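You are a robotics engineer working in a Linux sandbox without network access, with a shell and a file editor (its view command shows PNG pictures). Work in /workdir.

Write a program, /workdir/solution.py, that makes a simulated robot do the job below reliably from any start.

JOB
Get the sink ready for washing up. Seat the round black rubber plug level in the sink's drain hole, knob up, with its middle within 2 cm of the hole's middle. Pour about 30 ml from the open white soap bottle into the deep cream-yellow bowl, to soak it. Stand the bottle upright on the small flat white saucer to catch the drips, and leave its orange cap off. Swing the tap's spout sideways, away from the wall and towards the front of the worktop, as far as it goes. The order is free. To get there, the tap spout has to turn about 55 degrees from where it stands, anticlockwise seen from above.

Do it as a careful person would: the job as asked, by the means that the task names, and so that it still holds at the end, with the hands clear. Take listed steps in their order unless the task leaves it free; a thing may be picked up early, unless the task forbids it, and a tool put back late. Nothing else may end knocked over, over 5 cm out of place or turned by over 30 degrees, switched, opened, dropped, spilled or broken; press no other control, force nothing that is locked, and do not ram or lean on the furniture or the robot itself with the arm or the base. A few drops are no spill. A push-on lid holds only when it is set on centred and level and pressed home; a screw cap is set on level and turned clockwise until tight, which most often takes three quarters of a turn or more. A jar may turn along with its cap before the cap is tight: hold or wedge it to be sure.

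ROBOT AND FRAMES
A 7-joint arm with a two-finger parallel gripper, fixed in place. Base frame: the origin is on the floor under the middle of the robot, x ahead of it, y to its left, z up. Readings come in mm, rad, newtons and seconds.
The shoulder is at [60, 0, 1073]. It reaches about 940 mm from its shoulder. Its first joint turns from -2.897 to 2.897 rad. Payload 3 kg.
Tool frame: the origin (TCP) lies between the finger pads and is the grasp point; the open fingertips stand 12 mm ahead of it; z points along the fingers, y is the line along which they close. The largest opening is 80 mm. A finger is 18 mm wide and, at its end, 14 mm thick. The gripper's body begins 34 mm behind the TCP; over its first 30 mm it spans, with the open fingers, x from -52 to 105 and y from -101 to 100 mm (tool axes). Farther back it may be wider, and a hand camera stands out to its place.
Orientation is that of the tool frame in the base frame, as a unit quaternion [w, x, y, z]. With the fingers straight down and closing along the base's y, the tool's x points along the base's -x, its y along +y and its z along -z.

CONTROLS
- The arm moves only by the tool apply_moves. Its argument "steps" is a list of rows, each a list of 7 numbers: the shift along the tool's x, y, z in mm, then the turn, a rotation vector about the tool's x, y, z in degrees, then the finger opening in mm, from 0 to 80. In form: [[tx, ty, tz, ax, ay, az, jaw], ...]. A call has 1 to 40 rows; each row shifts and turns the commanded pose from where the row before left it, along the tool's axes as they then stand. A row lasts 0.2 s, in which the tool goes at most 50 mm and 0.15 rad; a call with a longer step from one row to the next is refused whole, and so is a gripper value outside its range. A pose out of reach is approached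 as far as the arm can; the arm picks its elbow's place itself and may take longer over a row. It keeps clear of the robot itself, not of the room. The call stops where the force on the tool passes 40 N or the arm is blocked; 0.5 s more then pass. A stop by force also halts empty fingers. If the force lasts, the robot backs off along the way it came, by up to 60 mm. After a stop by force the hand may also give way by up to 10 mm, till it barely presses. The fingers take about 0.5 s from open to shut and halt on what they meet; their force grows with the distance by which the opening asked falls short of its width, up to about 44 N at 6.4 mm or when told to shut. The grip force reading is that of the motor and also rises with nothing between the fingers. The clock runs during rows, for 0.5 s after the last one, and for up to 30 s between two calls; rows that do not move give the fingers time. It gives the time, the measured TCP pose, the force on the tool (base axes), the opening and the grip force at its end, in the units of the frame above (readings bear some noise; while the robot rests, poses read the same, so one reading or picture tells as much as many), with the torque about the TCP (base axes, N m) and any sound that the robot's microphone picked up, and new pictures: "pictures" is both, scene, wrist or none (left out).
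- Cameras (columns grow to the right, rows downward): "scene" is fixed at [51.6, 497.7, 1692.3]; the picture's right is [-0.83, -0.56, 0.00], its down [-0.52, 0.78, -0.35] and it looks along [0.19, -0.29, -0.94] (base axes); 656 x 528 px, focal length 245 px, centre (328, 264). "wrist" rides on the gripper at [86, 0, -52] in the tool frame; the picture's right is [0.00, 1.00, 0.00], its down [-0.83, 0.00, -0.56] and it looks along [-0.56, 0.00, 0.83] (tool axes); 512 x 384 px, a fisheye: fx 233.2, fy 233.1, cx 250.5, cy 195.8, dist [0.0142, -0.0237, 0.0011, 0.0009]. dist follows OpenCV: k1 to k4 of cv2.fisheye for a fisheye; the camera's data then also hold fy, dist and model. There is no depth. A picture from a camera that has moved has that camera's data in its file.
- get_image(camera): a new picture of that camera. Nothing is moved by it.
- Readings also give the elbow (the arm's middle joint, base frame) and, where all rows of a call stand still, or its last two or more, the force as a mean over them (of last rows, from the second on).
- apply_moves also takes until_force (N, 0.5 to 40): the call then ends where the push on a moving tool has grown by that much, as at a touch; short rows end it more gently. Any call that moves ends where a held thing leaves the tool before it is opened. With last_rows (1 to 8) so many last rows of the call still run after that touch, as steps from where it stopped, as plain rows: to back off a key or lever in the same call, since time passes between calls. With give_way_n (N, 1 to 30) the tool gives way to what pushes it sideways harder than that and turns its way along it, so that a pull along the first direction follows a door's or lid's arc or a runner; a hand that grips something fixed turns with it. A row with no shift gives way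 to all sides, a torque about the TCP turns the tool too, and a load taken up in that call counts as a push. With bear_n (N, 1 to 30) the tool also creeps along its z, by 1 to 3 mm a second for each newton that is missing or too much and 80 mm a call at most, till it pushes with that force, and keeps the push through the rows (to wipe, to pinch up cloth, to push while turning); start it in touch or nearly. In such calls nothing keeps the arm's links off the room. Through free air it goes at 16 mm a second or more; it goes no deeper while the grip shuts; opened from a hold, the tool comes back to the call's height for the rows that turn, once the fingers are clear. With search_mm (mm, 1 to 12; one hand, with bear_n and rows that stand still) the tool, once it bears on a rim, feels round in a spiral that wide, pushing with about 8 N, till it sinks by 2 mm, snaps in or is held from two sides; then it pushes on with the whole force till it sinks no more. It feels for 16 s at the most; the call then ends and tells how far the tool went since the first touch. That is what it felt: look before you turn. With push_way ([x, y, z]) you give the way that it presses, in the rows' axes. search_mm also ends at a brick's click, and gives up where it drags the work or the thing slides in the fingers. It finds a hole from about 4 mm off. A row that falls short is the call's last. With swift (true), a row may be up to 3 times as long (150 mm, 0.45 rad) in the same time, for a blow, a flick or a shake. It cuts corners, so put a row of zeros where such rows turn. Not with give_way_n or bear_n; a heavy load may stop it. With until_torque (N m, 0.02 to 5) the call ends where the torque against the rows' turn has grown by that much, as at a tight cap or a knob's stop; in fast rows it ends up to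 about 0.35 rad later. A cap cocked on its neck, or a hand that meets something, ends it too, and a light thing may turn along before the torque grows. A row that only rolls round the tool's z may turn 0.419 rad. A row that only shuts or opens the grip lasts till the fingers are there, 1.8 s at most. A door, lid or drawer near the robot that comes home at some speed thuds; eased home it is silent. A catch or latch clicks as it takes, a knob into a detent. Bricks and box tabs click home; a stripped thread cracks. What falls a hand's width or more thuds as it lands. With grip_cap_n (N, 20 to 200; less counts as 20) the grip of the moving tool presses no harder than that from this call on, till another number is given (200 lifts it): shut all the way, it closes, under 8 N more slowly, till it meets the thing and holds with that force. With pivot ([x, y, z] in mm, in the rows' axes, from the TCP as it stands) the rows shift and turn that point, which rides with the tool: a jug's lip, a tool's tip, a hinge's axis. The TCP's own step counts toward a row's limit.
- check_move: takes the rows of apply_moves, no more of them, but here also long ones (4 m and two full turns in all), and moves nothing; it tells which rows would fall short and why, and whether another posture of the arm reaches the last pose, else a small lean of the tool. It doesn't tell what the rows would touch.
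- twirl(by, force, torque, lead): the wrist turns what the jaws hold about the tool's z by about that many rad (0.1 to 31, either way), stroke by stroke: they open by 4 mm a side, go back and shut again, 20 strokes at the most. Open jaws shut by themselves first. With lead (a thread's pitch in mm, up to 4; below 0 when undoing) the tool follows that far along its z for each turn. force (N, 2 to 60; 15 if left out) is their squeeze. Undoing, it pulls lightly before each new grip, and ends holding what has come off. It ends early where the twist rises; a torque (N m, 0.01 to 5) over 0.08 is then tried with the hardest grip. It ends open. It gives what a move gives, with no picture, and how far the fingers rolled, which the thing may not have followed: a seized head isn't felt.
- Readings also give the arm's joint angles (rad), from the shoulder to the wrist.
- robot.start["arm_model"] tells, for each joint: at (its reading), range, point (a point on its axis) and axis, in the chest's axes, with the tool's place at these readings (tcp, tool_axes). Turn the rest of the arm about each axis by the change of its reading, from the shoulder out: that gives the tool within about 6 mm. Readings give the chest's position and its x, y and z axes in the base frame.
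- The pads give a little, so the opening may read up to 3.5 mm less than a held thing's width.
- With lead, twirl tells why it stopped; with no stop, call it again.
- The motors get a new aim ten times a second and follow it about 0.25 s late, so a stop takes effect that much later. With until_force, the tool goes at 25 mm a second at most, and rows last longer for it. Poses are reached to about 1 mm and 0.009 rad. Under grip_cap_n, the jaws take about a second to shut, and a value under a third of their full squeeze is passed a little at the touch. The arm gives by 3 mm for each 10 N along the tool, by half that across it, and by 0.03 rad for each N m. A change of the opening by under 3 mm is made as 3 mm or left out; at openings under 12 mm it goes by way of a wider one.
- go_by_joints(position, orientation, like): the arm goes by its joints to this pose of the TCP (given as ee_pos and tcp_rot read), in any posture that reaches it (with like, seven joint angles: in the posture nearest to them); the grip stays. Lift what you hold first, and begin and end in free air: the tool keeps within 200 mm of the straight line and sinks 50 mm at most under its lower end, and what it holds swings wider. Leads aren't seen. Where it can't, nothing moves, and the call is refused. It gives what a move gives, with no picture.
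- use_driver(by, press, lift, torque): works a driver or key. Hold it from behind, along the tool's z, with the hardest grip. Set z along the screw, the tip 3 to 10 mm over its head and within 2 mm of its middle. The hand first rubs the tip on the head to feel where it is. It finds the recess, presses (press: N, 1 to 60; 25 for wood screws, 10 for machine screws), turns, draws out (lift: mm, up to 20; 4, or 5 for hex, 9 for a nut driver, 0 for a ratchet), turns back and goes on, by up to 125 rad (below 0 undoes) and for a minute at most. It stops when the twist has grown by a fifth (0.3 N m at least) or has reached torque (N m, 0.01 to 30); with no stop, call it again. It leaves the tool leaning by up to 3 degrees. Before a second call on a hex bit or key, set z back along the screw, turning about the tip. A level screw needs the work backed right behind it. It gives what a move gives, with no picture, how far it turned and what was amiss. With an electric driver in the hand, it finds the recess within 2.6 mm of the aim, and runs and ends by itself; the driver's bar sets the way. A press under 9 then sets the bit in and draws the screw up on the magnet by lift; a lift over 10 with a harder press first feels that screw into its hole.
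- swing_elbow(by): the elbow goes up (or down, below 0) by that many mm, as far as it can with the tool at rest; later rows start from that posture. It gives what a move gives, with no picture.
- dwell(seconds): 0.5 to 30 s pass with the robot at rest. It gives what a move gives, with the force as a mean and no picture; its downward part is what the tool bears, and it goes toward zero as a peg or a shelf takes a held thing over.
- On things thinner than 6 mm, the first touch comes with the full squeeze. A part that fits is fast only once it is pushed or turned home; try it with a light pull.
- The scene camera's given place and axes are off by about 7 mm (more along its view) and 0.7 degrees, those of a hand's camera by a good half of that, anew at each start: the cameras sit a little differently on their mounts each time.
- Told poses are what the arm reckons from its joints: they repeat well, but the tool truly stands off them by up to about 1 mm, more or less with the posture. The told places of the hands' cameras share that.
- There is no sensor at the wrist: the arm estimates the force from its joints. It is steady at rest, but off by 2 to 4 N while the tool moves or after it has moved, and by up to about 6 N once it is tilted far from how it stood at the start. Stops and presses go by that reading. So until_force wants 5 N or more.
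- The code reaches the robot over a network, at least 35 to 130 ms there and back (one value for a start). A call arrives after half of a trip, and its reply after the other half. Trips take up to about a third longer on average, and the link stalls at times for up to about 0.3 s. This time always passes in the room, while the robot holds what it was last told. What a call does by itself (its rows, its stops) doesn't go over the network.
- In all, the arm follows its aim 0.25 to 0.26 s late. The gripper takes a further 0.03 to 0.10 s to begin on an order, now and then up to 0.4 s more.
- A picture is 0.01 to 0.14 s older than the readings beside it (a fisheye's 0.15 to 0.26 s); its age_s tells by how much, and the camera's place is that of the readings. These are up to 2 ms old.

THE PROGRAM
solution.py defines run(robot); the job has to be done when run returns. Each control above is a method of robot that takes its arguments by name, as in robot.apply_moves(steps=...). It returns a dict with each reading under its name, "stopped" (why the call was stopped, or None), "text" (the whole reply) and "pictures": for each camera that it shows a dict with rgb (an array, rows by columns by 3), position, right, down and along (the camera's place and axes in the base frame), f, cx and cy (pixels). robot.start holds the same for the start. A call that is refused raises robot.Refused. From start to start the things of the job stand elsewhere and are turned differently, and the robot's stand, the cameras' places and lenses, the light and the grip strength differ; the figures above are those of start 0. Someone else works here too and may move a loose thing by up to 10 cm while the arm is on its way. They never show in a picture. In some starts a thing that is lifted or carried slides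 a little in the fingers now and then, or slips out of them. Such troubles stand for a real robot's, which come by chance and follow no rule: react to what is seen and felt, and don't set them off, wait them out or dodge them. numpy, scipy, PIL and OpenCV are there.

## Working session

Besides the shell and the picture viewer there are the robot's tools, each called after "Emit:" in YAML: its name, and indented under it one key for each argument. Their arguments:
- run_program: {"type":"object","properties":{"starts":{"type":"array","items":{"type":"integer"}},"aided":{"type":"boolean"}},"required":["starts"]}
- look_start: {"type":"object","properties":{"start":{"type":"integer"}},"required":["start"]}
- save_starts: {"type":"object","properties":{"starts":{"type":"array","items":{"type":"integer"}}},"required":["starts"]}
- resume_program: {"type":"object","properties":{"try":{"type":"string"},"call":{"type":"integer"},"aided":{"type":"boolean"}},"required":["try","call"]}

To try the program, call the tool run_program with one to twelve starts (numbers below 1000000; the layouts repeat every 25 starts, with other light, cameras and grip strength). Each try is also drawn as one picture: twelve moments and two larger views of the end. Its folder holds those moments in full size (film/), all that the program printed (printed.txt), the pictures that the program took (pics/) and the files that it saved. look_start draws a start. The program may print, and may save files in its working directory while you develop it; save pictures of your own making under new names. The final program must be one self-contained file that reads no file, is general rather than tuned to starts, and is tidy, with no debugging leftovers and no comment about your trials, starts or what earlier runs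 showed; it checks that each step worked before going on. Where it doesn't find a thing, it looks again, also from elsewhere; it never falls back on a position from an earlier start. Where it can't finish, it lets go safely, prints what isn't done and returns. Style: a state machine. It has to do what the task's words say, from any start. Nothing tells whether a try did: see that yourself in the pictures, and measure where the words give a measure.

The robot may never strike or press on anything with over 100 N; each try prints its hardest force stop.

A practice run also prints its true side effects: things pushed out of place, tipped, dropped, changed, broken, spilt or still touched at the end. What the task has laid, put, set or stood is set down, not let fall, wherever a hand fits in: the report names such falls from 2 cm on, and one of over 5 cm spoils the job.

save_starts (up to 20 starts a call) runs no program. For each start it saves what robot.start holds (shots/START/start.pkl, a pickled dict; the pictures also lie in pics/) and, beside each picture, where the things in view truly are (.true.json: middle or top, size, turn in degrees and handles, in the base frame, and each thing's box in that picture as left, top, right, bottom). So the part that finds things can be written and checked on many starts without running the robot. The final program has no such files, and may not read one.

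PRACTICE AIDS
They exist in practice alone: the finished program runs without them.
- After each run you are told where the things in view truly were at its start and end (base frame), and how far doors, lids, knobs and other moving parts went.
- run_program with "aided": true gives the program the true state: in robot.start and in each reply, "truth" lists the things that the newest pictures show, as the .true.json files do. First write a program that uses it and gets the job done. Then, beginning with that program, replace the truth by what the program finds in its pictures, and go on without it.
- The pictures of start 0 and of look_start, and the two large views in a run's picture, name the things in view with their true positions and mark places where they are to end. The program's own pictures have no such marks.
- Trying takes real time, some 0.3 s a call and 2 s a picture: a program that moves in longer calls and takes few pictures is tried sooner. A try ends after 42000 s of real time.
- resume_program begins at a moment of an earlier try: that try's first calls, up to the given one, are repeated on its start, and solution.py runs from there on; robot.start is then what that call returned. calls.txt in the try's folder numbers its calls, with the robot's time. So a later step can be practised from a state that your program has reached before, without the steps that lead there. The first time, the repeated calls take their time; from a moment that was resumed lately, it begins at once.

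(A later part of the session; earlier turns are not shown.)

```bash
cd /workdir; cat src/a_head.py src/b_geom.py src/e_arm.py
```

```text
"""Gets the sink ready for washing up: soap into the bowl, bottle onto the saucer, plug in, spout round.

All places are in the sink's frame, which is found in the pictures: its origin lies on the floor under the
drain, x points to the wall, y away from the drainer and z up. Lengths are in mm and poses are 4 x 4 matrices.
The pose of a loose thing is that of the middle of its foot; a grip is the tool's pose in the thing's frame.
"""
import cv2
import numpy as np
from numpy.linalg import inv, norm
from scipy.optimize import least_squares
from scipy.spatial.transform import Rotation

X, Y, Z = np.eye(3)

# The kitchen.
WORKTOP, PLATE, BASIN_FLOOR, PLUG_SEAT = 900.0, 902.0, 749.0, 763.0
FRONT, WALL = -250.0, 355.0
PLATE_X, PLATE_Y = (-202.0, 229.5), (-592.6, 205.8)
TAP = np.array([175.0, -176.0, 0.0])
SPOUT_HEIGHT, SPOUT_RANGE = 1107.0, (105.0, 190.0)
LEVER = [((175, -176, 930), (130, -215, 988), 22), ((130, -215, 998), (88, -251, 1003), 10),
         ((88, -251, 1003), (60, -274, 975), 10)]
CUPBOARDS = [((-25, -520, 1510), (400, 440, 2000)), ((-150, -1700, 1500), (400, -1000, 2000))]
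KETTLE = ((221.0, -865.0, WORKTOP), 105, 250)
POST = np.array([(-162.0, 160.0, 740.0), (-162.0, 160.0, 1800.0)])  # On the robot's table, in the base frame.

# The loose things, as stacks of (radius, height).
OUTLINES = {'bottle': [(30, 128), (20, 188)], 'bowl': [(70, 59)], 'saucer': [(62, 10)],
            'plug': [(32, 9), (11, 27)], 'cap': [(19, 16)]}
MOUTH_HEIGHT, MOUTH_RADIUS = 188.0, 14.0


class Setback(Exception):
    """A step did not go as planned."""


# ---------------------------------------------------------------------------------------------- geometry

def pose(rotation, position):
    """Poses from rotation matrices and positions."""
    rotation, position = np.asarray(rotation, float), np.asarray(position, float)
    result = np.tile(np.eye(4), np.broadcast_shapes(rotation.shape[:-2], position.shape[:-1]) + (1, 1))
    result[..., :3, :3], result[..., :3, 3] = rotation, position
    return result


def vectors(x, y, z):
    return np.stack(np.broadcast_arrays(x, y, z), -1).astype(float)


def shift(x=0.0, y=0.0, z=0.0):
    return pose(np.eye(3), vectors(x, y, z))


def rotation_by(rotvec):
    rotvec = np.asarray(rotvec, float)
    return Rotation.from_rotvec(rotvec.reshape(-1, 3)).as_matrix().reshape(rotvec.shape + (3,))


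def rotvec_of(poses):
    return Rotation.from_matrix(poses[..., :3, :3].reshape(-1, 3, 3)).as_rotvec().reshape(poses.shape[:-2] + (3,))


def turn(axis, degrees):
    return pose(rotation_by(np.multiply.outer(np.radians(degrees), axis)), np.zeros(3))


def lean(tilt, roll=0.0):
    """The fingers lean from straight down towards x; the camera trails at roll 0 and leads at roll 180."""
    return turn(Y, 180 - np.asarray(tilt)) @ turn(Z, roll)


def upright(place, heading=0.0):
    return pose(np.eye(3), place) @ turn(Z, heading)


def place_of(poses):
    return poses[..., :3, 3]


def heading_of(one):
    return np.degrees(np.arctan2(one[1, 0], one[0, 0]))


def transform(poses, points):
    return points @ poses[..., :3, :3].swapaxes(-1, -2) + poses[..., None, :3, 3]


def combinations(*choices):
    return [grid.ravel() for grid in np.meshgrid(*choices, indexing='ij')]


def stack(keys):
    """Routes [..., key, 4, 4] from a list of their key poses."""
    return np.stack(np.broadcast_arrays(*keys), -3)


def interpolate(keys, step, angle, carried=np.eye(4)):
    """Fills routes with poses so that a frame carried along goes at most step mm and angle degrees at a time."""
    filled = []
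    for k in range(1, keys.shape[-3]):
        a, b = keys[..., k - 1, :, :], keys[..., k, :, :]
        way, rotvec = place_of(b) - place_of(a), rotvec_of(inv(a) @ b)
        swing = norm(np.cross(rotvec, place_of(carried)), axis=-1)
        count = np.maximum((norm(way, axis=-1) + swing) / step, np.degrees(norm(rotvec, axis=-1)) / angle)
        count = max(1, int(np.ceil(count.max())))
        filled += [pose(a[..., :3, :3] @ rotation_by(rotvec * part), place_of(a) + way * part) @ carried
                   for part in np.arange(1, count + 1) / count]
    return stack(filled)


def rod_distance(points, a, b, radius):
    a, way = np.asarray(a, float), np.subtract(b, a)
    along = np.clip((points - a) @ way / (way @ way), 0, 1)
    return norm(points - a - along[..., None] * way, axis=-1) - radius


def outside(excess):
    """Signed distance to a box, from how far a point exceeds it in each direction."""
    return norm(np.maximum(excess, 0), axis=-1) + np.minimum(excess.max(-1), 0)


def drum_distance(points, foot, radius, height):
    off = points - foot
    return outside(np.stack([np.hypot(off[..., 0], off[..., 1]) - radius, off[..., 2] - height], -1))


# ---------------------------------------------------------------------------------------------- the arm

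class Arm:
    """Drives the robot in the sink's frame and keeps its last reading."""

    def __init__(self, robot, room):
        self.robot, self.room, self.reading = robot, room, robot.start
        self.planner = Planner(robot.start, room)
        self.jaw = 80.0

    @property
    def tool(self):
        return inv(self.room.frame) @ tool_in(self.reading)

    @property
    def joints(self):
        return np.array(self.reading['joint angles'])

    @property
    def width(self):
        return self.reading['grip_width']

    def run(self, path, **options):
        """Takes the tool through the poses of a path, one a row, and tells why it stopped, if it did."""
        steps = inv(np.concatenate([[self.tool], path[:-1]])) @ path
        rows = np.column_stack([place_of(steps), np.degrees(rotvec_of(steps)), np.full(len(path), self.jaw)])
        for first in range(0, len(rows), 40):
            self.reading = self.robot.apply_moves(steps=rows[first:first + 40].tolist(), **options)
            if self.reading['stopped']:
                return self.reading['stopped']
        return None

    def go(self, keys, step=40, angle=7, grip=np.eye(4), **options):
        """Takes the tool, or with a grip the thing that it holds, through key poses."""
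        path = interpolate(stack([self.tool @ inv(grip), *keys]), step, angle, grip)
        stopped = self.run(path, **options)
        miss = inv(path[-1]) @ self.tool
        if stopped or norm(place_of(miss)) > 8 or norm(rotvec_of(miss)) > 0.06:
            raise Setback(stopped or 'the arm fell short')

    def feel(self, keys, force, step=2):
        """Creeps through key poses until the push has grown by force, and tells whether it has."""
        return bool(self.run(interpolate(stack([self.tool, *keys]), step, 7), until_force=force))

    def wait(self, rows=1, **options):
        self.reading = self.robot.apply_moves(steps=[[0, 0, 0, 0, 0, 0, self.jaw]] * rows, **options)

    def grip(self, jaw):
        if jaw != self.jaw:
            self.jaw = float(jaw)
            self.wait(2)

    def travel(self, posture):
        """Takes the empty hand to a posture, by another way if the robot refuses one."""
        for least_spread in (0.0, 0.15, 0.3, 0.3):
            try:
                for q in self.planner.detour(self.joints, posture, self.jaw, least_spread):
                    self.swing(q)
                return
            except self.robot.Refused:
                continue
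        raise Setback('no free way for the arm')

    def swing(self, q):
        goal = self.room.frame @ self.planner.tool(q[None])[0]
        orientation = np.roll(Rotation.from_matrix(goal[:3, :3]).as_quat(), 1)
        self.reading = self.robot.go_by_joints(position=place_of(goal).tolist(), orientation=orientation.tolist(),
                                               like=q.tolist())
        if self.reading['stopped']:
            raise Setback(self.reading['stopped'])

    def reach(self, goals):
        """Takes the empty hand to the handiest of some poses."""
        q, _ = self.planner.postures(goals, 150 // len(goals))
        cost = risk(self.planner.gaps(q, self.jaw), 16) + norm((q - self.joints) * Planner.EFFORT, axis=1)
        if not np.isfinite(cost).any():
            raise Setback('a view is out of reach')
        self.travel(q[cost.argmin()])


def tool_in(reading):
    """The tool's pose in the base frame."""
    return pose(Rotation.from_quat(np.roll(reading['tcp_rot'], -1)).as_matrix(), reading['ee_pos'])
```

```bash
cd /workdir; cat src/c_plan.py
```

```text
# ---------------------------------------------------------------------------------------------- planning

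class Room:
    """What stands where, and how far points are from it."""

    def __init__(self):
        self.frame = np.eye(4)
        self.things = {}
        self.spout = None
        self.mast = None
        self.mounts = {'wrist': np.eye(4), 'scene': np.eye(4)}

    def spout_rods(self, heading):
        way = place_of(turn(Z, heading) @ shift(x=1))
        return [(TAP + 1100 * Z, TAP + 170 * way + 1108 * Z, 13),
                (TAP + 172 * way + 1105 * Z, TAP + 184 * way + 992 * Z, 13)]

    def distance(self, points, without=None, slack=0.0):
        """Distances to the nearest obstacle; slack is added to those from the worktop and the basin."""
        height = points[..., 2]
        inside = 60 - outside(np.abs(points[..., :2] - (5, 0)) - (85, 90))
        basin = np.minimum(outside(np.stack([inside, height - PLATE], -1)), height - BASIN_FLOOR)
        worktop = outside(np.stack([FRONT - points[..., 0], height - PLATE], -1))
        rods = LEVER + [(TAP + 900 * Z, TAP + 975 * Z, 24), (TAP + 975 * Z, TAP + 1095 * Z, 16),
                        (*transform(inv(self.frame), POST), 35)]
        if without != 'spout' and self.spout is not None:
            rods = rods + self.spout_rods(self.spout)
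        distances = [np.maximum(worktop, basin) + slack, WALL - points[..., 0], drum_distance(points, *KETTLE),
                     norm(points - place_of(inv(self.frame) @ self.mast), axis=-1) - 50]
        distances += [outside(np.maximum(low - points, points - high)) for low, high in CUPBOARDS]
        distances += [rod_distance(points, *rod) for rod in rods]
        distances += [drum_distance(points, place, *drum) for name, place in self.things.items()
                      for drum in OUTLINES[name] if name != without]
        return np.min(distances, 0)

    def hand_gap(self, tools, name):
        """The room that the hand alone has, apart from the worktop and the thing named."""
        balls = hand_balls(OPENING[name])
        return (self.distance(transform(tools, balls[:, :3]), name, np.inf) - balls[:, 3]).min(-1)


def hand_balls(jaw):
    """Balls (x, y, z, radius) that fill the hand, its camera and its fingers."""
    palm = [(0, y, z, r) for y in np.linspace(-82, 82, 7) for z, r in ((-53, 20), (-76, 24))]
    flange = [(0, 0, -118, 44), (0, -42, -126, 34), (-14, -68, -120, 24), (14, -68, -120, 24), (0, 75, -106, 14)]
    flange += [(0, 0, z, 48) for z in (-150, -185, -220, -255)]
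    box = [(-37, y, z, 17) for y in (-12, 12) for z in (-61, -82)]
    camera = [(91, 0, -69, 21), (62, 0, -84, 12), (42, 0, -95, 12)]
    fingers = [(0, side * (jaw / 2 + out), z, r) for side in (-1, 1)
               for out, z, r in ((7, 2, 9), (8, -12, 10), (14, -28, 13))]
    return np.array(palm + flange + box + camera + fingers, float)


LOAD_BALLS = {'bottle': np.array([(0, 0, z, r) for z, r in ((32, 24), (65, 24), (100, 24), (135, 20), (172, 11))], float),
              'plug': np.array([(20 * np.cos(a), 20 * np.sin(a), 12, 8) for a in np.arange(6) * np.pi / 3])}
FINGER_BALLS = len(hand_balls(0)) - 6
LEAST_GAP = 2.0


class Planner:
    """Rates many moves at once by how well they keep off the room and off the joints' ends."""

    EFFORT = np.array([2, 2, 2, 1.5, 0.8, 0.8, 0.5]) * 0.15

    def __init__(self, start, room):
        self.room = room
        self.random = np.random.default_rng(0)
        model = start['arm_model']
        self.chest = pose(np.transpose(start['chest axes']), start['chest position'])
        self.rest, (self.low, self.high) = np.array(model['at']), np.transpose(model['range'])
        self.points, self.axes = np.array(model['point']), np.array(model['axis'])
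        self.axes /= norm(self.axes, axis=1, keepdims=True)
        self.rest_tool = pose(Rotation.from_matrix(np.transpose(model['tool_axes'])).as_matrix(), model['tcp'])
        p, a = self.points, self.axes
        balls = [(2, p[1] + t * (p[2] - p[1]), 62) for t in (0.4, 0.7, 1)]
        balls += [(3, p[3] + t * a[3], 60) for t in (-55, 0, 55)]
        balls += [(4, p[4] - back * a[4] + aside * a[5], r) for back, aside, r in (
            (330, 0, 60), (280, 0, 60), (225, 0, 60), (180, 50, 45), (130, 82, 35), (90, 88, 35), (50, 92, 35),
            (0, 82, 50), (0, 35, 52), (0, -5, 52))]
        self.ball_links, self.ball_places, self.ball_radii = (np.array(column) for column in zip(*balls))

    def links(self, q):
        link, links = inv(self.room.frame) @ self.chest, []
        for point, axis, angle in zip(self.points, self.axes, (q - self.rest).T):
            rotation = rotation_by(angle[:, None] * axis)
            link = link @ pose(rotation, point - rotation @ point)
            links.append(link)
        return stack(links)

    def tool(self, q):
        return self.links(q)[:, 6] @ self.rest_tool

    def solve(self, goals, q, rounds):
        """The postures next to q that reach the goals, and which of them do."""
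        for left in range(rounds, -1, -1):
            links = self.links(q)
            tool = links[:, 6] @ self.rest_tool
            miss = np.hstack([(place_of(goals) - place_of(tool)) / 300,
                              rotvec_of(goals[..., :3, :3] @ tool[:, :3, :3].swapaxes(1, 2))])
            size = norm(miss, axis=1)
            if not left:
                return q, size < 0.01
            axes = np.einsum('njab,jb->nja', links[..., :3, :3], self.axes)
            points = np.einsum('njab,jb->nja', links[..., :3, :3], self.points) + place_of(links)
            slopes = np.concatenate([np.cross(axes, place_of(tool)[:, None] - points) / 300, axes], 2)
            miss *= np.minimum(1, 0.5 / (size + 1e-9))[:, None]
            change = slopes @ np.linalg.solve(slopes.swapaxes(1, 2) @ slopes + 2e-3 * np.eye(6), miss[..., None])
            q = np.clip(q + change[..., 0], self.low, self.high)

    def postures(self, goals, count):
        """Up to count postures for each goal, with the numbers of their goals."""
        which = np.repeat(np.arange(len(goals)), count)
        middle, span = (self.low + self.high) / 2, (self.high - self.low) / 2
        seeds = middle + span * self.random.uniform(-1, 1, (len(which), 7)) * (0.5, 0.4, 0.4, 0.5, 0.8, 0.7, 0.9)
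        q, reached = self.solve(goals[which], seeds, 30)
        return q[reached], which[reached]

    def balls(self, q, jaw):
        links = self.links(q)
        arm, hand = links[:, self.ball_links], hand_balls(jaw)
        arm = np.einsum('nbij,bj->nbi', arm[..., :3, :3], self.ball_places) + place_of(arm)
        centres = np.hstack([arm, transform(links[:, 6] @ self.rest_tool, hand[:, :3])])
        return centres, np.r_[self.ball_radii, hand[:, 3]]

    def gaps(self, q, jaw, name=None, load=None):
        """The room left to each ball and joint. The thing named is no obstacle, and is carried at the poses load."""
        centres, radii = self.balls(q, jaw)
        if load is not None:
            centres = np.hstack([centres, transform(load, LOAD_BALLS[name][:, :3])])
            radii = np.r_[radii, LOAD_BALLS[name][:, 3]]
        slack = 25.0 * (np.arange(len(radii)) >= len(self.ball_radii) + FINGER_BALLS) if name else 0.0
        return np.hstack([self.room.distance(centres, name, slack) - radii,
                          100 * (np.minimum(q - self.low, self.high - q) - 0.04)])

    def follow(self, q, paths, jaw, name=None, grips=None):
        """The cost of taking the tool along paths, and the postures at their ends."""
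        q, effort = q.copy(), np.zeros(len(q))
        least = self.gaps(q, jaw, name, None if grips is None else self.tool(q) @ inv(grips))
        least = np.maximum(least, 2 * LEAST_GAP)
        for goals in paths.swapaxes(0, 1):
            on = least.min(1) > LEAST_GAP
            if not on.any():
                break
            new, reached = self.solve(goals[on], q[on], 3)
            gaps = self.gaps(new, jaw, name, None if grips is None else goals[on] @ inv(grips[on]))
            least[on] = np.minimum(least[on], gaps * reached[:, None])
            effort[on] += norm((new - q[on]) * self.EFFORT, axis=1)
            q[on] = new
        return risk(least) + effort, q

    def detour(self, q, goal, jaw, least_spread):
        """Postures that lead from q to goal, by the best of many ways through one posture in between."""
        spread = np.linspace(least_spread, 0.8, 150)[:, None] * self.random.normal(size=(150, 7))
        vias = np.clip((q + goal) / 2 + spread, self.low + 0.2, self.high - 0.2)
        part = np.linspace(0, 1, 12)[1:, None, None]
        ways = np.concatenate([q + part * (vias - q), vias + part * (goal - vias)])
        gaps = self.gaps(ways.reshape(-1, 7), jaw)
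        cost = risk(gaps, 25).reshape(ways.shape[:2]).mean(0) + risk(gaps).reshape(ways.shape[:2]).max(0)
        cost += norm((vias - q) * self.EFFORT, axis=1) + norm((goal - vias) * self.EFFORT, axis=1)
        if not np.isfinite(cost.min()):
            raise Setback('no free way for the arm')
        corners = [q, vias[cost.argmin()], goal] if spread[cost.argmin()].any() else [q, goal]
        stops = []
        for a, b in zip(corners, corners[1:]):
            count = int(np.abs((b - a) * self.EFFORT).max() / 0.2) + 1
            stops += list(np.linspace(a, b, count + 1)[1:])
        return np.array(stops)

    def carry(self, q, grips, name, routes, release):
        """Costs [posture, route] of taking a held thing along routes, and the postures at their first keys."""
        shape = len(q), len(routes)
        q, grips = np.repeat(q, shape[1], 0), np.repeat(grips, shape[1], 0)
        routes = np.tile(routes, (shape[0], 1, 1, 1))
        jaw = HELD_WIDTH[name]
        there = interpolate(lead_in(self.tool(q) @ inv(grips), routes[:, 0]), 45, 18, grips)
        cost, first = self.follow(q, there, jaw, name, grips)
        on = np.isfinite(cost)
        if on.any():
            more, q = self.follow(first[on], interpolate(routes[on], 35, 18, grips[on]), jaw, name, grips[on])
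            if release:
                end = routes[on, -1] @ grips[on]
                away = interpolate(stack([end, end @ shift(z=-WITHDRAWAL)]), 50, 18)
                more += self.follow(q, away, OPENING[name], name)[0]
            cost[on] += more
        return cost.reshape(shape), first.reshape(shape + (7,))

    def pick(self, now, name, grips, tasks):
        """The heading, grip and posture for taking a thing up so that the tasks (routes, release) can follow."""
        heading, which = combinations(np.arange(-180, 180, 7.5), np.arange(len(grips)))
        grips = grips[which]
        grasps = upright(self.room.things[name], heading) @ grips
        free = np.flatnonzero(self.room.hand_gap(grasps, name) > LEAST_GAP)
        q, which = self.postures(grasps[free], 1200 // (len(free) + 30))
        which = free[which]
        if len(q):
            backwards = approach(name, grasps[which])[:, [3, 3, 2, 1, 0]]
            cost, hover = self.follow(q, interpolate(backwards, 30, 18), OPENING[name], name)
            cost += norm((hover - now) * self.EFFORT, axis=1)
            source = cheapest(cost, which, 1, 30)
            q, cost = q[source], cost[source]
        for routes, release in tasks:
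            if not len(q):
                break
            more, first = self.carry(q, grips[which[source]], name, routes, release)
            more = (cost[:, None] + more).ravel()
            best = cheapest(more, np.repeat(source, len(routes)), 2, 16)
            q, cost, source = first.reshape(-1, 7)[best], more[best], source[best // len(routes)]
        if not len(q):
            return None
        return heading[which[source[0]]], grips[which[source[0]]], hover[source[0]], cost[0]


def risk(gaps, reach=8):
    each = np.exp(-np.maximum(gaps, 0) / reach)
    return np.where(gaps.min(1) > LEAST_GAP, 20 * each.max(1) + 4 * each.sum(1), np.inf)


def cheapest(costs, groups, each, count):
    """The numbers of the lowest finite costs, with only so many from each group."""
    chosen, taken = [], {}
    for index in np.argsort(costs)[:np.isfinite(costs).sum()]:
        taken[groups[index]] = taken.get(groups[index], 0) + 1
        if taken[groups[index]] <= each:
            chosen.append(index)
    return np.array(chosen[:count], int)


# ---------------------------------------------------------------------------------------------- grips and routes

HEADINGS = np.arange(-180.0, 180.0, 15.0)
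OPENING = {'bottle': 80.0, 'plug': 44.0}
HELD_WIDTH = {'bottle': 60.0, 'plug': 20.0}
WITHDRAWAL = 110.0
CARRY_HEIGHTS = (978.0, 1030.0)
SAUCER_FLOOR = 8.0


def grips_at(height, tilts, rolls):
    return shift(z=height) @ lean(*combinations(tilts, rolls))


WORKING_GRIPS = {'bottle': grips_at(103, [70], [180]), 'plug': grips_at(24, [0, 10, 20], [0, 180])}
FREEING_GRIPS = {'bottle': grips_at(177, [10, 25, 40, 55], [0, 180]), 'plug': grips_at(25, [25, 35, 45, 55], [0, 180])}


def approach(name, grasps):
    """Key poses of the tool from a hover to the grasp."""
    far = grasps @ shift(z=-125)
    return stack([shift(z=90 if name == 'bottle' else 30) @ far, far, grasps @ shift(z=-55), grasps])


def lead_in(start, goal):
    """Key poses of a held thing that rises to the goal's height before it goes across."""
    rise = np.maximum(place_of(goal)[..., 2] - place_of(start)[..., 2], 0)
    return stack([start, shift(z=rise) @ start, goal])


def put_routes(place, heights):
    heading, height = combinations(HEADINGS, heights)
    return stack([upright(vectors(place[0], place[1], height), heading), upright(place + 12 * Z, heading)])


def drain_routes():
    heading, x, height = combinations(HEADINGS, [-110, -65], [925, 975])
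    return stack([upright(vectors(x, -240, height), heading), upright(vectors(x, -20, 925), heading),
                  upright(vectors(x / 2, 0, 850), heading), upright((0, 0, PLUG_SEAT + 45), heading),
                  upright((0, 0, PLUG_SEAT + 12), heading)])


def free_routes(room, name):
    """Routes to near spots on the drainer where the working grip has room."""
    spots = vectors(*combinations(np.arange(-130, 61, 24), np.arange(-540, -225, 24), [PLATE]))
    beside = room.distance(spots + 8 * Z, name, np.inf) - OUTLINES[name][0][0]
    grasps = upright(spots[:, None, None], HEADINGS[::2, None]) @ WORKING_GRIPS[name]
    worth = np.minimum(room.hand_gap(grasps, name).max((1, 2)), 35) + np.minimum(beside, 30)
    worth -= 0.1 * norm(spots - room.things[name], axis=1)
    cells = [tuple(cell) for cell in spots // 72]
    best = cheapest(np.where(beside > 12, -worth, np.inf), cells, 1, 4)
    return np.concatenate([put_routes(spots[k], (PLATE + 13,) + CARRY_HEIGHTS) for k in best])


def pouring_pose(bowl, heading, side, tilt, foot=CARRY_HEIGHTS[0]):
    """The bottle's pose with its lip over the bowl, tilted towards a side of the hand's heading."""
    slope = np.radians(tilt)
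    height = np.maximum(foot + MOUTH_HEIGHT * np.cos(slope) + 16 * np.sin(slope), bowl[2] + 105)
    lip = upright(vectors(bowl[0], bowl[1], height), heading + side) @ shift(x=12)
    return lip @ turn(Y, tilt) @ shift(-MOUTH_RADIUS, 0, -MOUTH_HEIGHT) @ turn(Z, -side)


POUR_HEADINGS, POUR_SIDES, POUR_FEET = combinations(HEADINGS, [-45.0, 45.0], CARRY_HEIGHTS)


def pour_routes(bowl):
    return stack([pouring_pose(bowl, POUR_HEADINGS, POUR_SIDES, 0, POUR_FEET)]
                 + [pouring_pose(bowl, POUR_HEADINGS, POUR_SIDES, tilt) for tilt in range(0, 97, 16)])
```

```bash
cd /workdir; cat src/d_see.py
```

```text
# ---------------------------------------------------------------------------------------------- pictures

class View:
    """One picture. Its layers are logarithms, so that a step in them doesn't depend on the exposure."""

    def __init__(self, picture, room, tool, balls):
        self.room, self.lens, self.tool = room, picture, tool
        self.name = 'wrist' if picture.get('model') == 'fisheye' else 'scene'
        axes = np.transpose([picture['right'], picture['down'], picture['along']])
        self.told = pose(Rotation.from_matrix(axes).as_matrix(), picture['position'])
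        colour = np.log(cv2.GaussianBlur(picture['rgb'].astype(np.float32), (0, 0), 0.7) + 12)
        self.layers = {'light': colour.mean(2), 'warm': colour[..., 0] - colour[..., 2], 'red': colour[..., 0]}
        self.clear = self.unblocked(*balls)
        self.rises = {}

    @property
    def camera(self):
        return inv(self.room.frame) @ self.told @ self.room.mounts[self.name]

    def unblocked(self, centres, radii):
        """The part of the picture that lies within the lens's circle and that the balls don't hide."""
        rows, columns = self.layers['light'].shape
        u, v = np.meshgrid(np.arange(1.5, columns, 4) - self.lens['cx'], np.arange(1.5, rows, 4) - self.lens['cy'])
        out = np.hypot(u, v) / self.lens['f'] + 1e-9
        angle = out if self.name == 'wrist' else np.arctan(out)
        rays = vectors(u, v, out * self.lens['f'] / np.tan(angle))
        centres = transform(inv(self.camera), centres)
        edge = np.sqrt(np.maximum((centres ** 2).sum(1) - radii ** 2, 1))
        clear = (rays / norm(rays, axis=-1, keepdims=True) @ centres.T < edge).all(-1) & (angle < 1.07)
        return cv2.resize(clear.astype(np.float32), (columns, rows))

    def project(self, points, camera=None):
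        x, y, z = np.moveaxis(transform(inv(self.camera if camera is None else camera), points), -1, 0)
        if self.name == 'wrist':
            out = np.hypot(x, y) + 1e-9
            angle = np.minimum(np.arctan2(out, z), 1.5)
            scale = angle * np.polyval([*self.lens['dist'][::-1], 1], angle ** 2) / out
        else:
            scale = 1 / np.maximum(z, 1e-3)
        return np.stack([self.lens['cx'] + self.lens['f'] * scale * x,
                         self.lens['cy'] + self.lens.get('fy', self.lens['f']) * scale * y], -1)

    def hide(self, points):
        """Leaves out what lies behind a convex thing."""
        cover = np.zeros_like(self.clear)
        cv2.fillConvexPoly(cover, cv2.convexHull(self.project(points).reshape(-1, 2).astype(np.int32)), 1)
        self.clear = self.clear * (1 - cv2.dilate(cover, np.ones((7, 7))))

    def sees(self, pixels):
        return sample(self.clear, pixels) > 0.9

    def rise(self, layer, blur):
        """The direction in which a layer rises, of length 1 at a clear edge and 0 where it is even."""
        if (layer, blur) not in self.rises:
            slope = np.dstack(np.gradient(cv2.GaussianBlur(self.layers[layer], (0, 0), blur))[::-1])
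            self.rises[layer, blur] = slope / np.hypot(norm(slope, axis=2, keepdims=True), 0.027 / np.sqrt(blur))
        return self.rises[layer, blur]

    def agreement(self, edges, blur=0.8, either_way=False):
        """For edges (layer, points): how much of them has the layer rising to its right, and how much is in view."""
        total, seen = [], []
        for layer, points in edges:
            pixels = self.project(points)
            seen.append(self.sees(pixels))
            total.append((sample(self.rise(layer, blur), pixels) * right_of(pixels)).sum(-1) * seen[-1])
        total = np.concatenate(total, -1)
        return (np.abs(total) if either_way else total).mean(-1), np.concatenate(seen, -1).mean(-1)

    def snap(self, layer, pixels, reach):
        """The steepest rise within reach of each pixel of an edge: its place, direction and weight."""
        across, offsets = right_of(pixels), np.arange(-reach - 1, reach + 1.1, 0.25)
        line = pixels[:, None] + offsets[:, None] * across[:, None]
        levels = sample(self.layers[layer], line)
        slope = np.maximum(levels[:, 8:] - levels[:, :-8], 0) * np.exp(-(offsets[4:-4] / reach) ** 2 / 2)
        peak = slope.max(1)
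        near = np.abs(offsets[4:-4] - offsets[4:-4][slope.argmax(1), None]) < 2
        shares = np.maximum(slope - 0.6 * peak[:, None], 0) * near + 1e-9
        offset = shares @ offsets[4:-4] / shares.sum(1)
        return pixels + offset[:, None] * across, across, self.sees(line).all(1) * peak / (peak + 0.06)


def sample(image, pixels):
    flat = np.clip(pixels, -9, 9999).reshape(-1, 2).astype(np.float32)
    block = np.pad(flat, ((0, -len(flat) % 1024), (0, 0))).reshape(-1, 1024, 2)
    values = cv2.remap(image, block, None, cv2.INTER_LINEAR)
    return values.reshape((-1,) + image.shape[2:])[:len(flat)].reshape(pixels.shape[:-1] + image.shape[2:])


def right_of(pixels):
    """Unit vectors to the right of a curve in a picture."""
    along = np.gradient(pixels, axis=-2)
    return along[..., ::-1] * (-1, 1) / (norm(along, axis=-1, keepdims=True) + 1e-9)


def fit_edges(curves, spreads, reaches):
    """The parameters, near 0 within their spreads, that lay curves (view, layer, pixels) on edges in their pictures."""
    best = np.zeros(len(spreads))
    for reach in reaches:
        targets, across, weights = map(np.concatenate, zip(*[view.snap(layer, pixels, reach)
                                                             for view, layer, pixels in curves(best)]))

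        def misses(values):
            off = ((np.concatenate([pixels for _, _, pixels in curves(values)]) - targets) * across).sum(1)
            return np.r_[weights * np.sign(off) * np.sqrt(np.log1p((off * 4 / reach) ** 2)) * reach / 4, values / spreads]

        best = least_squares(misses, best, x_scale=spreads, max_nfev=12).x
    return best


def nudge(values):
    """A small change of pose, from three shifts and three turns in degrees."""
    return pose(rotation_by(np.radians(values[3:])), values[:3])


# ---------------------------------------------------------------------------------------------- finding the sink

def sink_guess(views):
    """The sink's frame, in the views' present one, where a steel plate in a wooden worktop fits best; and how well."""
    cell, half = 12.0, 160
    x, y = np.meshgrid(*[np.arange(-half, half + 1) * cell] * 2)
    wood = np.zeros(x.shape, np.float32)
    for view in views:
        pixels = view.project(vectors(x, y, WORKTOP))
        near = norm(vectors(x, y, WORKTOP) - place_of(view.camera), axis=-1) < 2.6 * (view.camera[2, 3] - WORKTOP)
        warm, light = (sample(view.layers[layer], pixels) for layer in ('warm', 'light'))
        wood += np.tanh(np.minimum(6 * (warm - 0.65), 4 * (light - 4.0))) * view.sees(pixels) * near
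    wood, best = np.clip(wood, -1, 1), (-np.inf, None)
    x, y = x[60:-60, 60:-60], y[60:-60, 60:-60]
    for heading in np.arange(-180, 180, 2.0):
        out, along, _ = np.moveaxis(transform(turn(Z, -heading), vectors(x, y, 0)), -1, 0)
        plate = np.maximum(np.abs(out - np.mean(PLATE_X)) - np.ptp(PLATE_X) / 2,
                           np.abs(along - np.mean(PLATE_Y)) - np.ptp(PLATE_Y) / 2)
        pattern = np.where((plate > 0) & (out > FRONT) & (out < WALL), 1.0, -0.35) * (np.abs(plate - 30) < 130)
        fit = cv2.matchTemplate(wood, (pattern / np.abs(pattern).sum()).astype(np.float32), cv2.TM_CCORR)
        places = vectors(*np.meshgrid(*[np.arange(-60, 61) * cell] * 2), 0)
        fit[transform(turn(Z, -heading), places)[..., 0] < -FRONT] = -1
        if fit.max() > best[0]:
            best = fit.max(), upright(places.reshape(-1, 3)[fit.argmax()], heading)
    return best[1], best[0]


def plate_edges():
    corners = vectors(np.take(PLATE_X, [0, 1, 1, 0, 0]), np.take(PLATE_Y, [0, 0, 1, 1, 0]), PLATE - 0.5)
    return [('warm', a + np.linspace(0.06, 0.94, int(norm(b - a) / 12))[:, None] * (b - a))
            for a, b in zip(corners, corners[1:])]


def settle_sink(room, views, reaches):
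    """Corrects the sink's frame and the cameras' mounts by the edges of the plate, and tells how well they fit."""
    edges, frame = plate_edges(), room.frame

    def adopt(values):
        room.frame = frame @ upright((*values[:2], 0), values[2])
        room.mounts = {'wrist': nudge(values[3:9]), 'scene': nudge(values[9:])}

    def curves(values):
        adopt(values)
        return [(view, layer, view.project(points)) for view in views for layer, points in edges]

    adopt(fit_edges(curves, np.r_[30, 30, 3, [4] * 3, [0.4] * 3, [6] * 3, [0.6] * 3], reaches))
    total, seen = np.sum([view.agreement(edges) for view in views], 0)
    return total / (seen + 0.05)


def sight_balls(jaw):
    """Balls in the tool's frame that cover what the hand hides from its own camera."""
    palm = [(2, y, -53, 22) for y in np.linspace(-85, 85, 18)]
    fingers = [(0, side * (jaw / 2 + out), z, r) for side in (-1, 1)
               for out, z, r in ((6, 4, 13), (8, -8, 14), (16, -20, 15), (20, -32, 17), (8, -34, 14))]
    return np.array(palm + fingers, float)


# ---------------------------------------------------------------------------------------------- finding things

# Arcs (layer, radius, height, from, to, points), in degrees anticlockwise from the side that faces the camera.
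# The layer rises outwards across an anticlockwise arc and inwards across a clockwise one.
ARCS = {'bottle': [('warm', 16.1, 171.5, -75, 75, 10), ('warm', 18.7, 170.2, 85, -85, 12),
                   ('light', 14.3, 187.5, -170, 170, 12)],
        'bowl': [('warm', 66.3, 57.3, -175, 175, 36)],
        'saucer': [('warm', 63.0, 20.0, -175, 175, 36)],
        'plug': [('light', 31.5, 1.8, -84, 84, 14), ('light', 31.2, 5.2, 96, 264, 14)],
        'cap': [('warm', 18.2, 0.5, 80, -80, 8), ('warm', 18.5, 13.0, 260, 100, 8)],
        'drain': [('light', 22.6, 0.0, -175, 175, 24), ('light', 19.0, 0.0, 175, -175, 24),
                  ('light', 41.6, 0.5, -175, 175, 24)],
        'held bottle': [('warm', 16.1, 171.5, -50, 50, 12), ('warm', 18.7, 170.2, 80, -80, 20),
                        ('light', 14.4, 188.0, 70, 290, 16)],
        'held plug': [('light', 31.5, 1.8, -80, 80, 30)]}
BOTTLE_FLANKS = [((30.3, 12.0), (30.3, 105.0)), ((30.3, 122.0), (19.2, 158.0))]


def edges_of(name, poses, view):
    """The edges (layer, points) that a thing shows in a view, for each of its poses."""
    x, y, z = np.moveaxis(transform(inv(poses), place_of(view.camera)[None]), -1, 0)

    def points(radius, height, degrees):
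        angle = np.arctan2(y, x) + np.radians(degrees)
        return transform(poses, vectors(radius * np.cos(angle), radius * np.sin(angle), height))

    edges = [(layer, points(radius, height, np.linspace(*span))) for layer, radius, height, *span in ARCS[name]]
    for low, high in BOTTLE_FLANKS if name == 'bottle' else []:
        (radius, height), slope = np.linspace(low, high, 6).T, (high[0] - low[0]) / (high[1] - low[1])
        aside = np.degrees(np.arccos(np.clip((radius + slope * (z - height)) / (np.hypot(x, y) + 1e-6), -1, 1)))
        edges += [('light', points(radius, height, -aside)), ('light', points(radius, height, aside)[..., ::-1, :])]
    return edges


def likeness(name, poses, views, blur=0.8):
    """How well the views show a thing at each pose, from about 0 to 1."""
    total, seen = np.sum([view.agreement(edges_of(name, poses, view), blur) for view in views], 0)
    return total / (seen + 0.2 * np.sqrt(len(views)))


def search(name, views, low, high, step=3.0):
    """The place between two corners where the views show an upright thing best, and how well they do."""
    places = vectors(*combinations(*[np.arange(a, b + 0.1, step) for a, b in zip(low, high)]))
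    scores = np.concatenate([likeness(name, upright(part), views)
                             for part in np.array_split(places, len(places) // 4000 + 1)])
    best = upright(places[scores.argmax()])
    best = refine(name, views, lambda values: best @ shift(*values), [4, 4])
    return place_of(best), likeness(name, best, views)


def refine(name, views, pose_at, spreads, reaches=(4, 2)):
    """The pose, of those that pose_at gives for small parameters, that lays a thing's edges on the pictures."""
    def curves(values):
        return [(view, layer, view.project(points))
                for view in views for layer, points in edges_of(name, pose_at(values), view)]

    return pose_at(fit_edges(curves, np.array(spreads, float), reaches))


def circle(radius, height=0.0, count=48):
    angle = np.linspace(0, 2 * np.pi, count, endpoint=False)
    return vectors(radius * np.cos(angle), radius * np.sin(angle), height)


def held_grip(name, view, grip):
    """How a thing sits in the fingers, where it may have slid and pivoted from a grip, and how well that is seen."""
    tool = inv(view.room.frame) @ view.tool

    def pose_at(values):
        slide, ahead, aside, pivot = values
        return tool @ turn(Y, pivot) @ inv(grip) @ shift(ahead, aside, slide)

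    ahead, pivots = ([0], np.arange(-16, 16.1, 0.5)) if name == 'bottle' else (np.arange(-6, 6.1, 1), [0])
    grid = np.array(combinations(np.arange(-14, 6.1, 1), ahead, [-2, 0, 2], pivots))
    best = grid[:, (likeness('held ' + name, pose_at(grid), [view], 3.0) - 0.004 * norm(grid, axis=0)).argmax()]
    spreads = [3, 0.5, 2, 3] if name == 'bottle' else [3, 3, 2, 1]
    seen = refine('held ' + name, [view], lambda values: pose_at(best + values), spreads, (8, 4, 2))
    return inv(seen) @ tool, likeness('held ' + name, seen, [view], 1.5)
```

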